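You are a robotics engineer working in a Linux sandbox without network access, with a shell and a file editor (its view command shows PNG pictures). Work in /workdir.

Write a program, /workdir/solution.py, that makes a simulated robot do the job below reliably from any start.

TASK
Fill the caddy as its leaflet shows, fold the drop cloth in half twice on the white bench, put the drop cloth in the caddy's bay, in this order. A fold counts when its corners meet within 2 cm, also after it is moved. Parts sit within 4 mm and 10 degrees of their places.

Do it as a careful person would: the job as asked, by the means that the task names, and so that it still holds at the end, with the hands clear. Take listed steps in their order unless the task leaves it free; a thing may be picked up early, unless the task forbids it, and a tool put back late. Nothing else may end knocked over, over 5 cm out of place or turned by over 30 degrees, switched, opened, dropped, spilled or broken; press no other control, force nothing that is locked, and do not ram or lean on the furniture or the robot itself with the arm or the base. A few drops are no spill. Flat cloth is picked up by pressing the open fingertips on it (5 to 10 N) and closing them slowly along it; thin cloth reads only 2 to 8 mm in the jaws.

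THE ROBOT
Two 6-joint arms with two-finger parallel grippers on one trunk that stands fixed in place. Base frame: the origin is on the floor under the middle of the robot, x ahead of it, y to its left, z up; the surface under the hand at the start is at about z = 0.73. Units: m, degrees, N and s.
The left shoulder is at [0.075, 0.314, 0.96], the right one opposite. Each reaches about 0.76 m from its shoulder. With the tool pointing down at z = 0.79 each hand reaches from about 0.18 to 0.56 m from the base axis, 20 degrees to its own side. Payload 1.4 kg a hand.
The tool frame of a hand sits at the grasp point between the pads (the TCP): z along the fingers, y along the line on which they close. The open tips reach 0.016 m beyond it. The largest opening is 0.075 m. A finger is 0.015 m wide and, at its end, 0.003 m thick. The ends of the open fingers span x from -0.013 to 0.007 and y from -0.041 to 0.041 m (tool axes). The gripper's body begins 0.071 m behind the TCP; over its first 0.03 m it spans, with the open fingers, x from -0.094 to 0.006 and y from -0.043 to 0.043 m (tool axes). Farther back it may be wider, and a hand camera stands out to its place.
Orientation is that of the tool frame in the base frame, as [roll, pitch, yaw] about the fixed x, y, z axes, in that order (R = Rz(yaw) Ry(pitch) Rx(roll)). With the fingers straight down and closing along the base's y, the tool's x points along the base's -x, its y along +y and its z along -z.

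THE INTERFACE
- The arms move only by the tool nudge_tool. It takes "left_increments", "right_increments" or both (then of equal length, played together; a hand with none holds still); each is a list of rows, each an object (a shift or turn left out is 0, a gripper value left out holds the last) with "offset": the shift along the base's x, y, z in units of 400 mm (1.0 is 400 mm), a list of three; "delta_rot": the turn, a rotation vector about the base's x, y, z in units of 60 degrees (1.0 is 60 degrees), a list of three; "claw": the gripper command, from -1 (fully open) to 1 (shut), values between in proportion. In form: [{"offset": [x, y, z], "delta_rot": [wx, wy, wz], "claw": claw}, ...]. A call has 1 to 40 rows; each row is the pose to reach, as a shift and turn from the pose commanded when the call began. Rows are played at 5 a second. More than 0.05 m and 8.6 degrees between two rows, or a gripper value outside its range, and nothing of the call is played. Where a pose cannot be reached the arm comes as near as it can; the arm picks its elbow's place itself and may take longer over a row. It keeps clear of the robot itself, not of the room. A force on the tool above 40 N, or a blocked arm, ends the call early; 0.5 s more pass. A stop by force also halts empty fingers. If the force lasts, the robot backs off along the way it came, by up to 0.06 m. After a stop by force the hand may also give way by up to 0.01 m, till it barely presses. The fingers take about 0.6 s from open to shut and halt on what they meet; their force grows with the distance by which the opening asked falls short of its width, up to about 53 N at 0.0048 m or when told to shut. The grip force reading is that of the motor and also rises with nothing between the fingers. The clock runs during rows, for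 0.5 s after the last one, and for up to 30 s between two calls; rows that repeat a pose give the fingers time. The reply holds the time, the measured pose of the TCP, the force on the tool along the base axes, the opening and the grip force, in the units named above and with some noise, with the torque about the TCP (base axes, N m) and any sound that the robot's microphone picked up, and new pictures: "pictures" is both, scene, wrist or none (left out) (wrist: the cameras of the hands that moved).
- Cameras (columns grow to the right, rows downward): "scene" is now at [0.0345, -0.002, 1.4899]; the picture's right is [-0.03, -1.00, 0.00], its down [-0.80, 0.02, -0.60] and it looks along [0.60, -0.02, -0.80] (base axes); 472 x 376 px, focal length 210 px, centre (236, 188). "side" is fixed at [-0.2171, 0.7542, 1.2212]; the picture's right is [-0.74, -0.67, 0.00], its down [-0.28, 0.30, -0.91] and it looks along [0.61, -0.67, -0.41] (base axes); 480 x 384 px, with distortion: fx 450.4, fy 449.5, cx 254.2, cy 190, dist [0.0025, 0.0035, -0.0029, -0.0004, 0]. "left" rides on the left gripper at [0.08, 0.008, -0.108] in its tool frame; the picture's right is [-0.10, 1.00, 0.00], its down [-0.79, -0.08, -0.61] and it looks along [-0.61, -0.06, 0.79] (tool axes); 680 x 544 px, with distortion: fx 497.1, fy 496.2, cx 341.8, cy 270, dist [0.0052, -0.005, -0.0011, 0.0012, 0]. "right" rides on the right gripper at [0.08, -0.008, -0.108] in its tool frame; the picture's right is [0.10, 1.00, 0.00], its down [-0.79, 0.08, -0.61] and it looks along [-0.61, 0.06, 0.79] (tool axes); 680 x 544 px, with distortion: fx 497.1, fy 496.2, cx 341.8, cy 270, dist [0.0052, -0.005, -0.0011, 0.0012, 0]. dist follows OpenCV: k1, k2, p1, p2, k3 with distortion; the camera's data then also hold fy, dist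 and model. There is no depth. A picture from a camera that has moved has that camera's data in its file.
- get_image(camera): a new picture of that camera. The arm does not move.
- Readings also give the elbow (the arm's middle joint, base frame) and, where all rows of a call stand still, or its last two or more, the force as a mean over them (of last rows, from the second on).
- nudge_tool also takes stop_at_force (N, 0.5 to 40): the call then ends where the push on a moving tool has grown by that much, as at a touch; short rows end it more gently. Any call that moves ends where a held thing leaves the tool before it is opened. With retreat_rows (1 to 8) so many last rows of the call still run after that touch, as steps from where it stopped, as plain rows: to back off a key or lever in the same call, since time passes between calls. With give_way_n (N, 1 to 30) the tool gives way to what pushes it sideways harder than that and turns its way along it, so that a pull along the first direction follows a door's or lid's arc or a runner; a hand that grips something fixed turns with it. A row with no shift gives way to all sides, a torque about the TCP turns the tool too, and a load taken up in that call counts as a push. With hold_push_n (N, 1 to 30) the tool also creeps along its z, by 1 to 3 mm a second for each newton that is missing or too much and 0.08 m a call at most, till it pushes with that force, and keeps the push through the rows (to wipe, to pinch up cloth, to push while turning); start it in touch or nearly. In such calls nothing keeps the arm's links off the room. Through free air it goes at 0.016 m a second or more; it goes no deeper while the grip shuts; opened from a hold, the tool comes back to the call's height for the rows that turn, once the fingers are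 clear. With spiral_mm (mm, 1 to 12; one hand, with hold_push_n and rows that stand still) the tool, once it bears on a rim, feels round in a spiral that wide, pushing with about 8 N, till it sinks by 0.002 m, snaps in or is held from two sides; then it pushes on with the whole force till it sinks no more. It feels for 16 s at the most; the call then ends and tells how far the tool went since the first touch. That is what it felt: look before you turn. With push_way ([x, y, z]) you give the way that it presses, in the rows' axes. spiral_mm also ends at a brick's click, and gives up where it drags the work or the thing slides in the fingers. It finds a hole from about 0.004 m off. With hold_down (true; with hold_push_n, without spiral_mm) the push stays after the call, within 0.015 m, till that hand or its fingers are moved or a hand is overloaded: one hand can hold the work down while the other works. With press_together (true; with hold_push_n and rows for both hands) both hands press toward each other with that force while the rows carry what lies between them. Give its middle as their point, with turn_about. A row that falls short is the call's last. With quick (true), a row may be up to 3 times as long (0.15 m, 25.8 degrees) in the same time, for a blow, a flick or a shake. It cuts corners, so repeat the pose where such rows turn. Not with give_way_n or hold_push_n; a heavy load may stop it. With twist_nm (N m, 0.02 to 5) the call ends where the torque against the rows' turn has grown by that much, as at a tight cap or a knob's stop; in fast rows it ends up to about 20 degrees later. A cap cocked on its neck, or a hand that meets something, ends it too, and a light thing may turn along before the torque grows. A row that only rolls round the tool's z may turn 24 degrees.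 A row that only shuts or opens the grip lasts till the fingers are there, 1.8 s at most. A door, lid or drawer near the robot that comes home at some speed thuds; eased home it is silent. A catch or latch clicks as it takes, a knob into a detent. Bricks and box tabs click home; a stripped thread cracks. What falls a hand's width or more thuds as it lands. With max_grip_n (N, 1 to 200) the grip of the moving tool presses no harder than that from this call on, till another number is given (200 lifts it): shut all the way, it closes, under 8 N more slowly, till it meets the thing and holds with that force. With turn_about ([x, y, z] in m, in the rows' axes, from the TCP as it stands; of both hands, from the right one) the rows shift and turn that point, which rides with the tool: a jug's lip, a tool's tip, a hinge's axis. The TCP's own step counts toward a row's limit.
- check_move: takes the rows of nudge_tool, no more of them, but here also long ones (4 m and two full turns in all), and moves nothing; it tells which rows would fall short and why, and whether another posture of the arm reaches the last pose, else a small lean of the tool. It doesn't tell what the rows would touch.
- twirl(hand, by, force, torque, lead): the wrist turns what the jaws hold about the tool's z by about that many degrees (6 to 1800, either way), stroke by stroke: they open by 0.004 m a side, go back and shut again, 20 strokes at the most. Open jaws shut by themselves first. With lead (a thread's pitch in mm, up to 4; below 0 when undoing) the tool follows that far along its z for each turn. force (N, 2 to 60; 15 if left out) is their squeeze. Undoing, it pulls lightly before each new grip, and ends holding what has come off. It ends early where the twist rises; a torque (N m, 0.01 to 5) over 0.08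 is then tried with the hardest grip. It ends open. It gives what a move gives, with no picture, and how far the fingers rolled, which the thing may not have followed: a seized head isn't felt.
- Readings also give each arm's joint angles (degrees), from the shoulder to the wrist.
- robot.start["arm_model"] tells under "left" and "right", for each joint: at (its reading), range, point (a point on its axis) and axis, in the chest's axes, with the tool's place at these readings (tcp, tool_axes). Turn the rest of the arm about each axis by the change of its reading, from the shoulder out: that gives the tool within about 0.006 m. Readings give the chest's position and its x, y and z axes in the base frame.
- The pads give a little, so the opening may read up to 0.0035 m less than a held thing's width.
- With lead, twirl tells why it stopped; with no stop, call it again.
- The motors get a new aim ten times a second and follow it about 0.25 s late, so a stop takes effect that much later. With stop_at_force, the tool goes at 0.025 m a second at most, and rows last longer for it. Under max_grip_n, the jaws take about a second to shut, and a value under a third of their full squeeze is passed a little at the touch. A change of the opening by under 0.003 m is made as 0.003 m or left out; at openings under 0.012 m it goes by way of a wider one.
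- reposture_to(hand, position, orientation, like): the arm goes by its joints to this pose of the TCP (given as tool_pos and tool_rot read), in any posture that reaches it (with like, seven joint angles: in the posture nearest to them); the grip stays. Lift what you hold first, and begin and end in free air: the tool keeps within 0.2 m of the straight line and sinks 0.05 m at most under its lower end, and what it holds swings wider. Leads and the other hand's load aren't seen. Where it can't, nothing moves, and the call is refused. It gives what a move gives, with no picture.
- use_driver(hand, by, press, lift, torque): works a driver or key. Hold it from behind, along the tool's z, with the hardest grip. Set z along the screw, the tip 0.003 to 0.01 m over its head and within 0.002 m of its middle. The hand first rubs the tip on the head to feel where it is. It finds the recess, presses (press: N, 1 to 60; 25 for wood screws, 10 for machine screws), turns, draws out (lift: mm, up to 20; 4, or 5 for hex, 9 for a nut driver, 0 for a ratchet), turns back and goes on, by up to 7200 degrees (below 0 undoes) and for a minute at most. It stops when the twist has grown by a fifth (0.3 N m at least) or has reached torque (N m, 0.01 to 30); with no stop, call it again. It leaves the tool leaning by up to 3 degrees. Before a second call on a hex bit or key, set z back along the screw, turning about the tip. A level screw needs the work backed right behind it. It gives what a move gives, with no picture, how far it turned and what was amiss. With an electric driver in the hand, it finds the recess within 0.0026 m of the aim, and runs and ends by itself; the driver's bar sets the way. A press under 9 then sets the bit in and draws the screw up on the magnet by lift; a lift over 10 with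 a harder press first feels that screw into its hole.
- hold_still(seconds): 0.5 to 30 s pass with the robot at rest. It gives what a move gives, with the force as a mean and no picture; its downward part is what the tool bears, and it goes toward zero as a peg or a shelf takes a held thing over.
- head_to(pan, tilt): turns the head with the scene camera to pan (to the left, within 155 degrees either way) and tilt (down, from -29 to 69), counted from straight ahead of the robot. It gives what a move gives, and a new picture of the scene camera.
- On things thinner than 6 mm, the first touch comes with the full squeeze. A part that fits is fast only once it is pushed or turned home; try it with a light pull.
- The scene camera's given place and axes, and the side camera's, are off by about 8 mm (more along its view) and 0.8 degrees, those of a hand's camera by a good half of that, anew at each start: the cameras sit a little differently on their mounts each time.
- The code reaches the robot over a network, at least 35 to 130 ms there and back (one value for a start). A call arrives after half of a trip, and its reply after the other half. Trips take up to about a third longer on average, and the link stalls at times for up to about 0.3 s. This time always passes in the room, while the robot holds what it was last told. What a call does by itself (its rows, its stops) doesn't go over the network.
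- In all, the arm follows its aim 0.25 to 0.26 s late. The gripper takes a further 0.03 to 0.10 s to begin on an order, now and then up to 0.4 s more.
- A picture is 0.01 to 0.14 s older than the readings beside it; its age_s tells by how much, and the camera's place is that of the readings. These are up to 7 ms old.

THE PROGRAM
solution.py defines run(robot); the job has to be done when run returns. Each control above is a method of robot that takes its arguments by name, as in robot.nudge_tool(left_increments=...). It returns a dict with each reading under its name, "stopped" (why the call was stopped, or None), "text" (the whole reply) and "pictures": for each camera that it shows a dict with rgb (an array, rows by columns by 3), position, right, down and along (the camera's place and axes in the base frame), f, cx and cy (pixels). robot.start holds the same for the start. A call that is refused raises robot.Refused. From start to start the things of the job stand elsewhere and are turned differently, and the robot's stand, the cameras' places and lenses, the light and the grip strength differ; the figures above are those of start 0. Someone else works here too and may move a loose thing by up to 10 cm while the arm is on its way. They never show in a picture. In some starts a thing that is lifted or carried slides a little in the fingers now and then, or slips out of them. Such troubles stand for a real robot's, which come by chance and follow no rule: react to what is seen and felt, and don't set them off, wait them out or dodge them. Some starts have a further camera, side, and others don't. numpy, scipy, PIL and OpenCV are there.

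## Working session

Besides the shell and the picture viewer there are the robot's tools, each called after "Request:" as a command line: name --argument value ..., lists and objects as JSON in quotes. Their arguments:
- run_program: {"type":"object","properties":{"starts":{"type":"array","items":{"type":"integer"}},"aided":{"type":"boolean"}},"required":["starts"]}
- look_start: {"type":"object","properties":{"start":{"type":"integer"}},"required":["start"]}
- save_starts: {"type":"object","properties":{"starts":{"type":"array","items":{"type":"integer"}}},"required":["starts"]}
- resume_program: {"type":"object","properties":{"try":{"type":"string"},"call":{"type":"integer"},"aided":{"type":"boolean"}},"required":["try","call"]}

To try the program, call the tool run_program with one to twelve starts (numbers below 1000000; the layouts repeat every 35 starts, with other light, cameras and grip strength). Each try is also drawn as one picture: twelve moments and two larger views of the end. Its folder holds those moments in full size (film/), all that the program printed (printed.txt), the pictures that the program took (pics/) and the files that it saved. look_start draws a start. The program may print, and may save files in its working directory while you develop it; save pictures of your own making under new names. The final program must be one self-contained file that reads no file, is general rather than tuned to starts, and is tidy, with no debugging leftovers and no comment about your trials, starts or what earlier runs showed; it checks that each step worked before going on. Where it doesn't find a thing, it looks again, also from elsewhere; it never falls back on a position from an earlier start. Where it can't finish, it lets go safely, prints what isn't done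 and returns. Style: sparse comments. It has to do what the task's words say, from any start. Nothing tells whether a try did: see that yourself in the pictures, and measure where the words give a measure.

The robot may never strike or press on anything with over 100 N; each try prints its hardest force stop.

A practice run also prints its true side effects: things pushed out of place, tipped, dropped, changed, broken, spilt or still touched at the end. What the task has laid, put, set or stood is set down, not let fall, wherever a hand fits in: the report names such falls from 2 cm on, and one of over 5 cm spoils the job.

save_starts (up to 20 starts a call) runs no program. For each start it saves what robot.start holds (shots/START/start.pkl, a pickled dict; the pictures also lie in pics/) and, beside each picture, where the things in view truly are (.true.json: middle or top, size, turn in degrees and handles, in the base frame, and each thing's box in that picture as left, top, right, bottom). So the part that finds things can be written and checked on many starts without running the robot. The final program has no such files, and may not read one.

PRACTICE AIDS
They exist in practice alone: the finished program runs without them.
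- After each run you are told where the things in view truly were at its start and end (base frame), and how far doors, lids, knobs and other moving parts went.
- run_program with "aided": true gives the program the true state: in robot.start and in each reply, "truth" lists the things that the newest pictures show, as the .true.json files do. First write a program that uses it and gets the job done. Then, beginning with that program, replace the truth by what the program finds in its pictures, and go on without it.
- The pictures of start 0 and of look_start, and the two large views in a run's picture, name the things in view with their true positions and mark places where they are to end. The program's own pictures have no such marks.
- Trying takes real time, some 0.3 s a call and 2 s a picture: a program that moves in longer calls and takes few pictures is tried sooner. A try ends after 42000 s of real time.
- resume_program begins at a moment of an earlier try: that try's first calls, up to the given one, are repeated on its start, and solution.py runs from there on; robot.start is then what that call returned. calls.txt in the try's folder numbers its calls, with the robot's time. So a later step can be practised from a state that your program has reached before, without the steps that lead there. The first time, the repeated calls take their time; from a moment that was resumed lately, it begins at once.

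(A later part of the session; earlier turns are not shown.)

View /tmp/s.png

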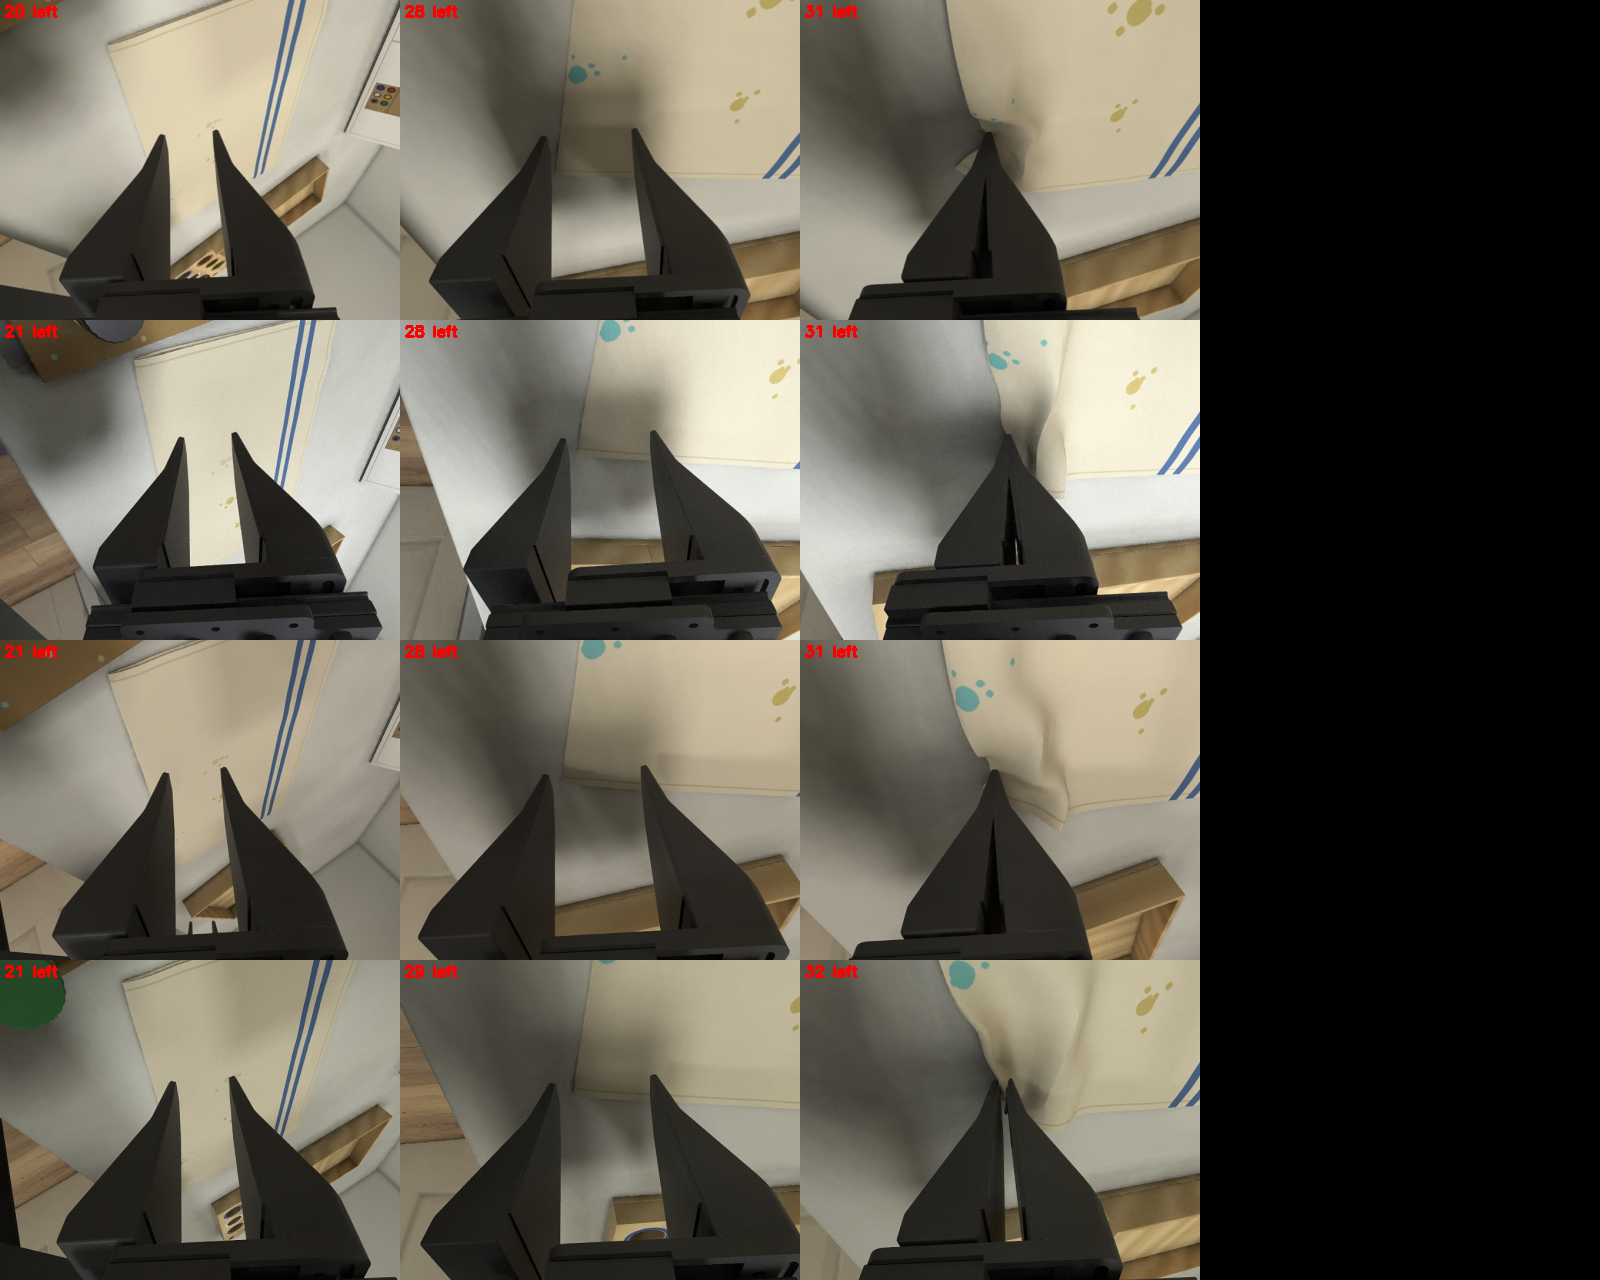

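```bash
cd /workdir && grep -E "lifted|traced \(|HELD" runs/022_start*/log.txt | grep ">>" | cut -c10-170 | head -40; grep -E "^[0-9]+ entered" runs/022_start*/log.txt | cut -c10-40
```

```text
start1/log.txt:   >> lifted (0.035, 0.065, 0.3) inset 45 w 0.0029 [[8,2,22],[-3,-8,2],[-24,3,1],[3,4,13]]
start1/log.txt:   >> traced (0.02, 0.028) lean 54 [[12,18,-30],[9,-15,-27],[21,-15,-21],[-7,-9,-14]]
start1/log.txt:   >> HELD 27 w 0.0032 [[-2,15,-27],[6,-2,-29],[19,5,-24],[-8,1,-18]]
start12/log.txt:   >> lifted (0.035, 0.085, 0.45) inset 20 w 0.0018 [[8,-11,19],[8,-12,1],[-15,-2,1],[17,2,8]]
start12/log.txt:   >> traced (0.026, 0.034) lean 57 [[9,-25,-11],[19,-34,-14],[41,-31,-19],[29,-23,-8]]
start12/log.txt:   >> HELD 39 w 0.0018 [[14,-2,-29],[9,-37,-15],[32,-33,-19],[31,-21,-4]]
start15/log.txt:   >> lifted (0.06, 0.062, 0.5) inset 20 w 0.0084 [[-21,7,28],[-28,1,15],[-48,22,1],[-22,12,16]]
start15/log.txt:   >> traced (0.022, 0.036) lean 49 [[3,6,-18],[0,-17,-27],[23,-25,-21],[-3,-16,-30]]
start15/log.txt:   >> HELD 27 w 0.0046 [[4,1,-7],[1,-2,-27],[20,-11,-23],[-2,2,-32]]
start15/log.txt:   >> lifted (0.06, 0.05, 0.3) inset 20 w 0.0046 [[-4,-7,29],[-5,-21,4],[-22,-6,1],[3,-13,18]]
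start15/log.txt:   >> traced (0.02, 0.028) lean 54 [[7,6,-8],[5,-29,-13],[19,-18,4],[-10,-12,-3]]
start15/log.txt:   >> HELD 40 w 0.003 [[5,2,-10],[6,-35,-18],[18,-24,-1],[-13,-1,-9]]
start2/log.txt:   >> lifted (0.06, 0.05, 0.3) inset 20 w 0.0104 [[-9,8,14],[-25,-1,4],[-55,20,1],[-7,12,15]]
start2/log.txt:   >> traced (0.02, 0.028) lean 56 [[28,25,-17],[23,-21,-35],[54,-29,-23],[-2,-7,-18]]
start2/log.txt:   >> HELD 46 w 0.0031 [[7,14,-26],[22,-3,-35],[49,-5,-28],[5,1,-21]]
start5/log.txt:   >> lifted (0.045, 0.05, 0.2) inset 20 w 0.0092 [[-14,12,6],[-28,10,1],[-49,35,1],[-15,15,3]]
start5/log.txt:   >> traced (0.026, 0.024) lean 57 [[21,-13,-20],[36,-26,-23],[65,-19,-8],[21,-17,-20]]
start5/log.txt:   >> HELD 39 w 0.004 [[33,-3,-25],[36,-16,-26],[63,-15,-8],[29,-1,-24]]
start8/log.txt:   >> lifted (0.06, 0.05, 0.3) inset 25 w 0.0039 [[-10,0,18],[-14,-13,3],[-37,12,1],[-8,3,17]]
start8/log.txt:   >> traced (0.02, 0.028) lean 56 [[25,13,-33],[23,-30,-31],[51,-13,-25],[20,6,-25]]
start8/log.txt:   >> HELD 35 w 0.0018 [[13,7,-32],[19,-8,-37],[45,-4,-28],[16,5,-28]]
start1/log.txt:57 entered right
start12/log.txt:60 entered righ
start15/log.txt:57 entered righ
start15/log.txt:88 entered righ
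start2/log.txt:60 entered right
start5/log.txt:59 entered right
start8/log.txt:59 entered right
```

```bash
cd /workdir
sed -n '/^def fold2/,/^def /p' dev/x8.py | cut -c1-330; grep -n "PLANS\|^F2\|^B =" dev/x8.py dev/x9.py dev/x11.py dev/x7.py | cut -c1-420
```

```text
def fold2(w, c, size, inside, force, stretch, away):
    side = unit((c[3] - c[2]) * [1, 1, 0]); way = np.cross(side, UP); mid = at_height((c[2] + c[3]) / 2, BENCH + .001); strip = (c[0] + c[1] - c[2] - c[3]) @ way / 2
    at_crest, at_open = (w.left, w.right) if way[1] > 0 else (w.right, w.left); m = w.mirror; w.park(*w.arms)
    pinch(w, [Nip(at_crest, mid + (.178 + strip / 2) * way + .002 * UP, bearing(-way), .05, 25), Nip(at_open, mid + (max(strip, 0) + inside) * way, bearing(way), size, 25)], force); show(w, 'pinched')
    low, high = room(w); C = np.array([max(.39, w.world.sheet.place[0] - .09), max(-.03, low + .14), BENCH]); way2 = level(m * radians(-10)) * away
    drape(w, [at_crest, at_open], .137, C + way2 * .06, way2, m * radians(80) - bearing(way), stretch=stretch, lead=.045, vary=True)
    c = show(w, 'FOLD2', ('side', 'scene')); inward = level(m * radians(80)); log('   FOLD2 spread %.3f' % max(norm(p - q) for p in c for q in c), ((c - c.mean(0)) @ np.c_[way2, inward, UP] * 1000).round().tolist(), 'off', ((c.mean(0) - C) @ np.c_[way2, inward]).round(3))
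    if isinstance(w.robot, Fake): c = np.array([C - .073 * way2 - .1 * inward] * 4)
    w.travel({w.left: w.viewpoint(w.left, c.mean(0) + .03 * way2 + .04 * inward, .3, 0, 10, lowest=.86), w.right: w.parking(w.right)}, pictures='both'); show(w, 'look2', ()); w.park(w.left)
    return c, way2, inward
def carry(w, c, along, inward, outside, inside, force):
dev/x8.py:107:PLANS = {1: (.05, (.05, .012, 7, 0, 1), (.016, .045, 9)), 2: (.044, (.04, .012, 7, 0, -1), (-.015, .06, 12)),
dev/x8.py:113:    w = setup(robot); t0 = time.time(); w.robot.head_to(pan=0, tilt=60); P = PLANS[START]
dev/x9.py:117:PLANS = {1: ((.042, .03), (.044, .018, 10, .045), (.058, 6, 5)), 2: ((.042, .02), (.044, .018, 10, .035), (.058, 6, 10)),
dev/x9.py:123:    w = setup(robot); t0 = time.time(); w.robot.head_to(pan=0, tilt=60); P = PLANS[START]
dev/x11.py:55:PLANS = {1: ((0, .06, .018, 8), (45, 85, 58), 'B', (1, .03)), 2: ((.05, .06, .018, 8), (85, 58), '', (2, 58, .03, .035, 0)), 3: ((None, .056, .018, 10), (45, 58), '', (1, .02)),
dev/x11.py:60:    w = setup(robot); t0 = time.time(); w.robot.head_to(pan=0, tilt=60); nip, leans, carry, grip = PLANS[START]
dev/x7.py:123:PLANS = {1: (0, [(.07, .015, 12, .05, 0), (-.07, .015, 22, .05, 0), (0, .002, 8, .05, 0), (0, .012, 8, .06, 35)]),
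dev/x7.py:128:    w = setup(robot); t0 = time.time(); w.robot.head_to(pan=0, tilt=60); P = PLANS[START]
```

```bash
cd /workdir && for r in 012 013; do for d in runs/${r}_start*; do echo "== $d"; awk '/FOLD1 errors/{f=1} f' $d/log.txt | grep -E "goal|eased|thin|TRY|try|FOLD2|pressed" | sed -E 's/p \[[^]]*\]//; s/stop None//; s/array//g' | cut -c1-130 | head -12; done; done | head -90
```

```text
== runs/012_start1
   goal [([0.4645, 0.0693, 0.7489]), ([ 0.363 , -0.0716,  0.7469])] [0.05, 0.05]
31 pressed left  pitch 25.0 F [ 0.7  0.2 10.7] w 0.0502 g 0.1 
31 pressed right  pitch 25.5 F [-1.  -1.6 10.4] w 0.0502 g 0.1 
33 eased left  pitch 25.1 F [-3.8  0.6  1.5] w 0.0061 g 6.2 
33 eased right  pitch 25.4 F [-2.3 -1.1  1.7] w 0.0042 g 41.7 
   CLOTH FOLD2 52 t 108 [[0.304, -0.113, 0.735], [0.317, -0.127, 0.731], [0.305, -0.115, 0.731], [0.302, -0.112, 0.732]] 0.75 0.26
   FOLD2 spread 0.021 [[-4.0, 3.0, 3.0], [12.0, -8.0, -1.0], [-2.0, 1.0, -1.0], [-6.0, 4.0, -0.0]] off [-0.064 -0.094]
   goal [([ 0.3223, -0.1036,  0.7465])] [0.061]
63 pressed right  pitch 1.6 F [-0.2 -0.4 13.8] w 0.0608 g 0.1 
65 eased right  pitch 1.0 F [-3.5 -2.9  1.3] w 0.0042 g 12.6 
== runs/012_start12
   goal [([0.4742, 0.0792, 0.7489]), ([ 0.3867, -0.0593,  0.7469])] [0.05, 0.05]
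33 pressed left  pitch 24.7 F [-2.2  1.3 13.6] w 0.0500 g 0.1 
33 pressed right  pitch 25.2 F [-1.1 -2.9 13.4] w 0.0500 g 0.1 
35 eased left  pitch 25.1 F [-1.1  1.4  2.9] w 0.0032 g 38.5 
35 eased right  pitch 25.8 F [-4.1 -1.4  1.6] w 0.0028 g 46.3 
   CLOTH FOLD2 54 t 109 [[0.293, -0.121, 0.734], [0.316, -0.131, 0.731], [0.297, -0.118, 0.731], [0.294, -0.115, 0.732]] 0.758 0.2
   FOLD2 spread 0.027 [[-7.0, -1.0, 2.0], [17.0, -7.0, -1.0], [-4.0, 3.0, -1.0], [-7.0, 5.0, 0.0]] off [-0.065 -0.103]
   goal [([ 0.3425, -0.0948,  0.7465])] [0.055]
63 pressed right  pitch 0.1 F [ 0.7  0.1 11.8] w 0.0556 g 0.1 
64 closed right  pitch 0.9 F [0.4 0.5 2.8] w 0.0124 g 0.4 stop stopped in row 5 (right hand): the held thing left the tool; the co
65 eased right  pitch 1.0 F [-0.6 -0.5  1.8] w 0.0036 g 46.9 
== runs/012_start13
   goal [([0.4707, 0.0244, 0.7489]), ([0.3718, 0.16  , 0.7469])] [0.05, 0.04]
33 pressed right  pitch 24.7 F [1.6 1.8 7.4] w 0.0503 g 0.1 
33 pressed left  pitch 25.1 F [-0.6  0.2 10.7] w 0.0403 g 0.0 
34 closed right  pitch 25.0 F [-0.7  0.2  2.3] w 0.0075 g 1.7 stop stopped in row 5 (left hand): the held thing left the tool; the
34 closed left  pitch 25.5 F [-0.7  0.2  3.7] w 0.0060 g 3.7 stop stopped in row 5 (left hand): the held thing left the tool; the 
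35 eased right  pitch 25.0 F [-3.8 -2.6  0.8] w 0.0018 g 35.3 
35 eased left  pitch 25.5 F [-1.5  0.1  3.4] w 0.0035 g 49.9 
   CLOTH FOLD2 54 t 100 [[0.318, 0.118, 0.731], [0.325, 0.155, 0.734], [0.31, 0.151, 0.734], [0.313, 0.142, 0.731]] 0.762 0.26
   FOLD2 spread 0.038 [[-3.0, 23.0, -1.0], [11.0, -12.0, 2.0], [-5.0, -10.0, 2.0], [-3.0, -1.0, -1.0]] off [-0.062 -0.099]
   goal [([0.3208, 0.1434, 0.747 ])] [0.056]
64 pressed right  pitch 5.7 F [ 0.5  3.9 14.1] w 0.0558 g 0.0 
66 eased right  pitch 6.3 F [3.8 5.5 0.5] w 0.0035 g 50.1 
== runs/012_start16
   goal [([0.4793, 0.0587, 0.7489]), ([ 0.3856, -0.0876,  0.7469])] [0.05, 0.06]
32 pressed left  pitch 24.9 F [ 2.6 -1.7 10.5] w 0.0500 g 0.1 
32 pressed right  pitch 24.8 F [ 1.8 -0.6  8.7] w 0.0603 g 0.1 
34 eased left  pitch 25.1 F [-3.1  1.4  3.2] w 0.0018 g 40.9 
34 eased right  pitch 24.9 F [-1.7 -1.4 -0.8] w 0.0109 g 55.0 
   CLOTH FOLD2 53 t 107 [[0.296, -0.129, 0.736], [0.301, -0.117, 0.731], [0.29, -0.113, 0.731], [0.3, -0.123, 0.734]] 0.762 0.26
   FOLD2 spread 0.018 [[1.0, -8.0, 3.0], [4.0, 4.0, -2.0], [-8.0, 6.0, -2.0], [4.0, -2.0, 1.0]] off [-0.065 -0.094]
   goal [([ 0.3419, -0.0869,  0.7465])] [0.04]
62 pressed right  pitch 0.5 F [ 1.  -0.1 24. ] w 0.0395 g 0.0 
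64 eased right  pitch 1.3 F [1.4 0.7 0.9] w 0.0000 g 42.4 
    try: carry(w, *fold2(w, fold1(w, P[0]), *P[1]), *P[2])
== runs/012_start2
   goal [([0.4614, 0.0658, 0.7489]), ([ 0.3528, -0.0701,  0.7469])] [0.05, 0.04]
34 pressed left  pitch 24.9 F [ 2.3 -0.3  9.4] w 0.0501 g 0.1 
34 pressed right  pitch 25.6 F [ 0.2 -0.1 10. ] w 0.0400 g 0.1 
36 eased left  pitch 25.1 F [-0.7  0.9 -1.4] w 0.0031 g 57.3 
36 eased right  pitch 25.9 F [-2.1 -2.9  3.5] w 0.0022 g 52.6 
   CLOTH FOLD2 55 t 115 [[0.41, -0.14, 0.731], [0.441, -0.134, 0.731], [0.459, -0.066, 0.735], [0.406, -0.022, 0.731]] 0.771 0.27
   FOLD2 spread 0.118 [[10.0, -52.0, -1.0], [-20.0, -41.0, -1.0], [-25.0, 29.0, 3.0], [35.0, 63.0, -1.0]] off [-0.053 -0.049]
    try: carry(w, *fold2(w, fold1(w, P[0]), *P[1]), *P[2])
== runs/012_start3
   goal [([0.4818, 0.0555, 0.7489]), ([ 0.3771, -0.071 ,  0.7469])] [0.05, 0.04]
34 pressed left  pitch 22.5 F [-5.7  2.3 17.3] w 0.0499 g 0.0 
34 pressed right  pitch 25.0 F [ 0.5 -0.2 15.9] w 0.0400 g 0.1 
36 eased left  pitch 22.6 F [0.6 0.3 2.9] w 0.0000 g 17.6 
36 eased right  pitch 25.7 F [ 1.1 -0.5  4.5] w 0.0018 g 57.3 
    try: carry(w, *fold2(w, fold1(w, P[0]), *P[1]), *P[2])
== runs/012_start5
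   goal [([ 0.4633, -0.0382,  0.7489]), ([0.3635, 0.1046, 0.7469])] [0.05, 0.05]
32 pressed right  pitch 24.5 F [ 4.2  1.3 16.7] w 0.0502 g 0.0 
32 pressed left  pitch 25.3 F [-1.   1.2 17.5] w 0.0502 g 0.1 
33 closed right  pitch 24.9 F [-0.3  0.1  2.6] w 0.0337 g 0.1 stop stopped in row 2 (left hand): the held thing left the tool; the
33 closed left  pitch 26.0 F [-0.3  1.2  3.1] w 0.0340 g 0.0 stop stopped in row 2 (left hand): the held thing left the tool; the 
34 eased right  pitch 24.9 F [0.7 1.2 1.9] w 0.0030 g 51.8 
34 eased left  pitch 26.4 F [-1.   0.5  0.4] w 0.0030 g 7.5 
   CLOTH FOLD2 53 t 107 [[0.43, 0.117, 0.731], [0.433, 0.103, 0.731], [0.418, -0.028, 0.731], [0.512, 0.029, 0.731]] 0.761 0.31
   FOLD2 spread 0.145 [[6.0, -64.0, 0.0], [6.0, -50.0, 0.0], [45.0, 76.0, 0.0], [-58.0, 38.0, 0.0]] off [-0.077 -0.039]
    try: carry(w, *fold2(w, fold1(w, P[0]), *P[1]), *P[2])
== runs/012_start6
   goal [([0.4795, 0.0646, 0.7487]), ([ 0.379 , -0.0723,  0.7469])] [0.05, 0.034]
32 pressed left  pitch 15.5 F [ 0.1 -0.2 12.6] w 0.0500 g 0.0 
32 pressed right  pitch 25.7 F [ 0.8  0.8 12.6] w 0.0342 g 0.1 
34 eased left  pitch 15.3 F [-1.1  0.7  4.3] w 0.0082 g 6.2 
34 eased right  pitch 26.2 F [-1.8 -1.   5. ] w 0.0064 g 41.7 
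   CLOTH FOLD2 53 t 118 [[0.441, -0.143, 0.731], [0.462, -0.14, 0.736], [0.47, -0.134, 0.733], [0.469, -0.134, 0.731]] 0.759 0.26
   FOLD2 spread 0.030 [[18.0, -8.0, -2.0], [-2.0, -2.0, 3.0], [-9.0, 5.0, 0.0], [-8.0, 5.0, -2.0]] off [-0.073 -0.097]
   goal [([ 0.4515, -0.1218,  0.7465])] [0.071]
62 pressed right  pitch 2.1 F [-2.2 -2.3 11.8] w 0.0708 g 0.1 
64 eased right  pitch 0.8 F [7.2 2.1 3.5] w 0.0044 g 15.3 
== runs/012_start7
   goal [([0.4622, 0.0667, 0.7489]), ([ 0.3585, -0.0665,  0.7469])] [0.05, 0.044]
32 pressed left  pitch 25.0 F [ 3.9 -1.1 12.4] w 0.0502 g 0.1 
32 pressed right  pitch 25.5 F [-0.1 -0.3 10.8] w 0.0442 g 0.0 
```

```bash
cd /workdir; ls; ls src dev; wc -l src/*.py dev/xb.py dev/xs.py dev/x15.py dev/x14.py dev/x8.py
```

```text
__pycache__
dev
exp
mk.sh
pics
runs
shots
solution.py
src
start0
states
tile.py
v
dev:
cal0.pkl
cal1.pkl
cal7.pkl
dc.sh
dry.py
dry2.py
dry3.py
dry_fill.py
dryc.py
fake.py
grid.py
hang.py
lagdata.py
lib.py
mkstates.py
plan_view.py
rec.py
res.sh
sheet.py
show_sv.py
t_cal.py
t_find.py
t_held.py
t_kin.py
t_kin2.py
t_plan.py
t_room.py
t_site.py
t_sv.py
x1.py
x10.py
x11.py
x12.py
x13.py
x14.py
x15.py
x2.py
x3.py
x4.py
x5.py
x6.py
x7.py
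x8.py
x9.py
xb.py
xq.py
xs.py
xt.py
y1.py
y2.py
y3.py
y4.py

src:
a_base.py
b_arm.py
c_view.py
d_marks.py
e_world.py
f_hands.py
g_parts.py
h_grasp.py
i_fill.py
p_cloth.py
   119 src/a_base.py
   241 src/b_arm.py
   193 src/c_view.py
   198 src/d_marks.py
   170 src/e_world.py
   150 src/f_hands.py
   269 src/g_parts.py
   143 src/h_grasp.py
   321 src/i_fill.py
    54 src/p_cloth.py
    91 dev/xb.py
    40 dev/xs.py
    65 dev/x15.py
   127 dev/x14.py
   116 dev/x8.py
  2297 total
```

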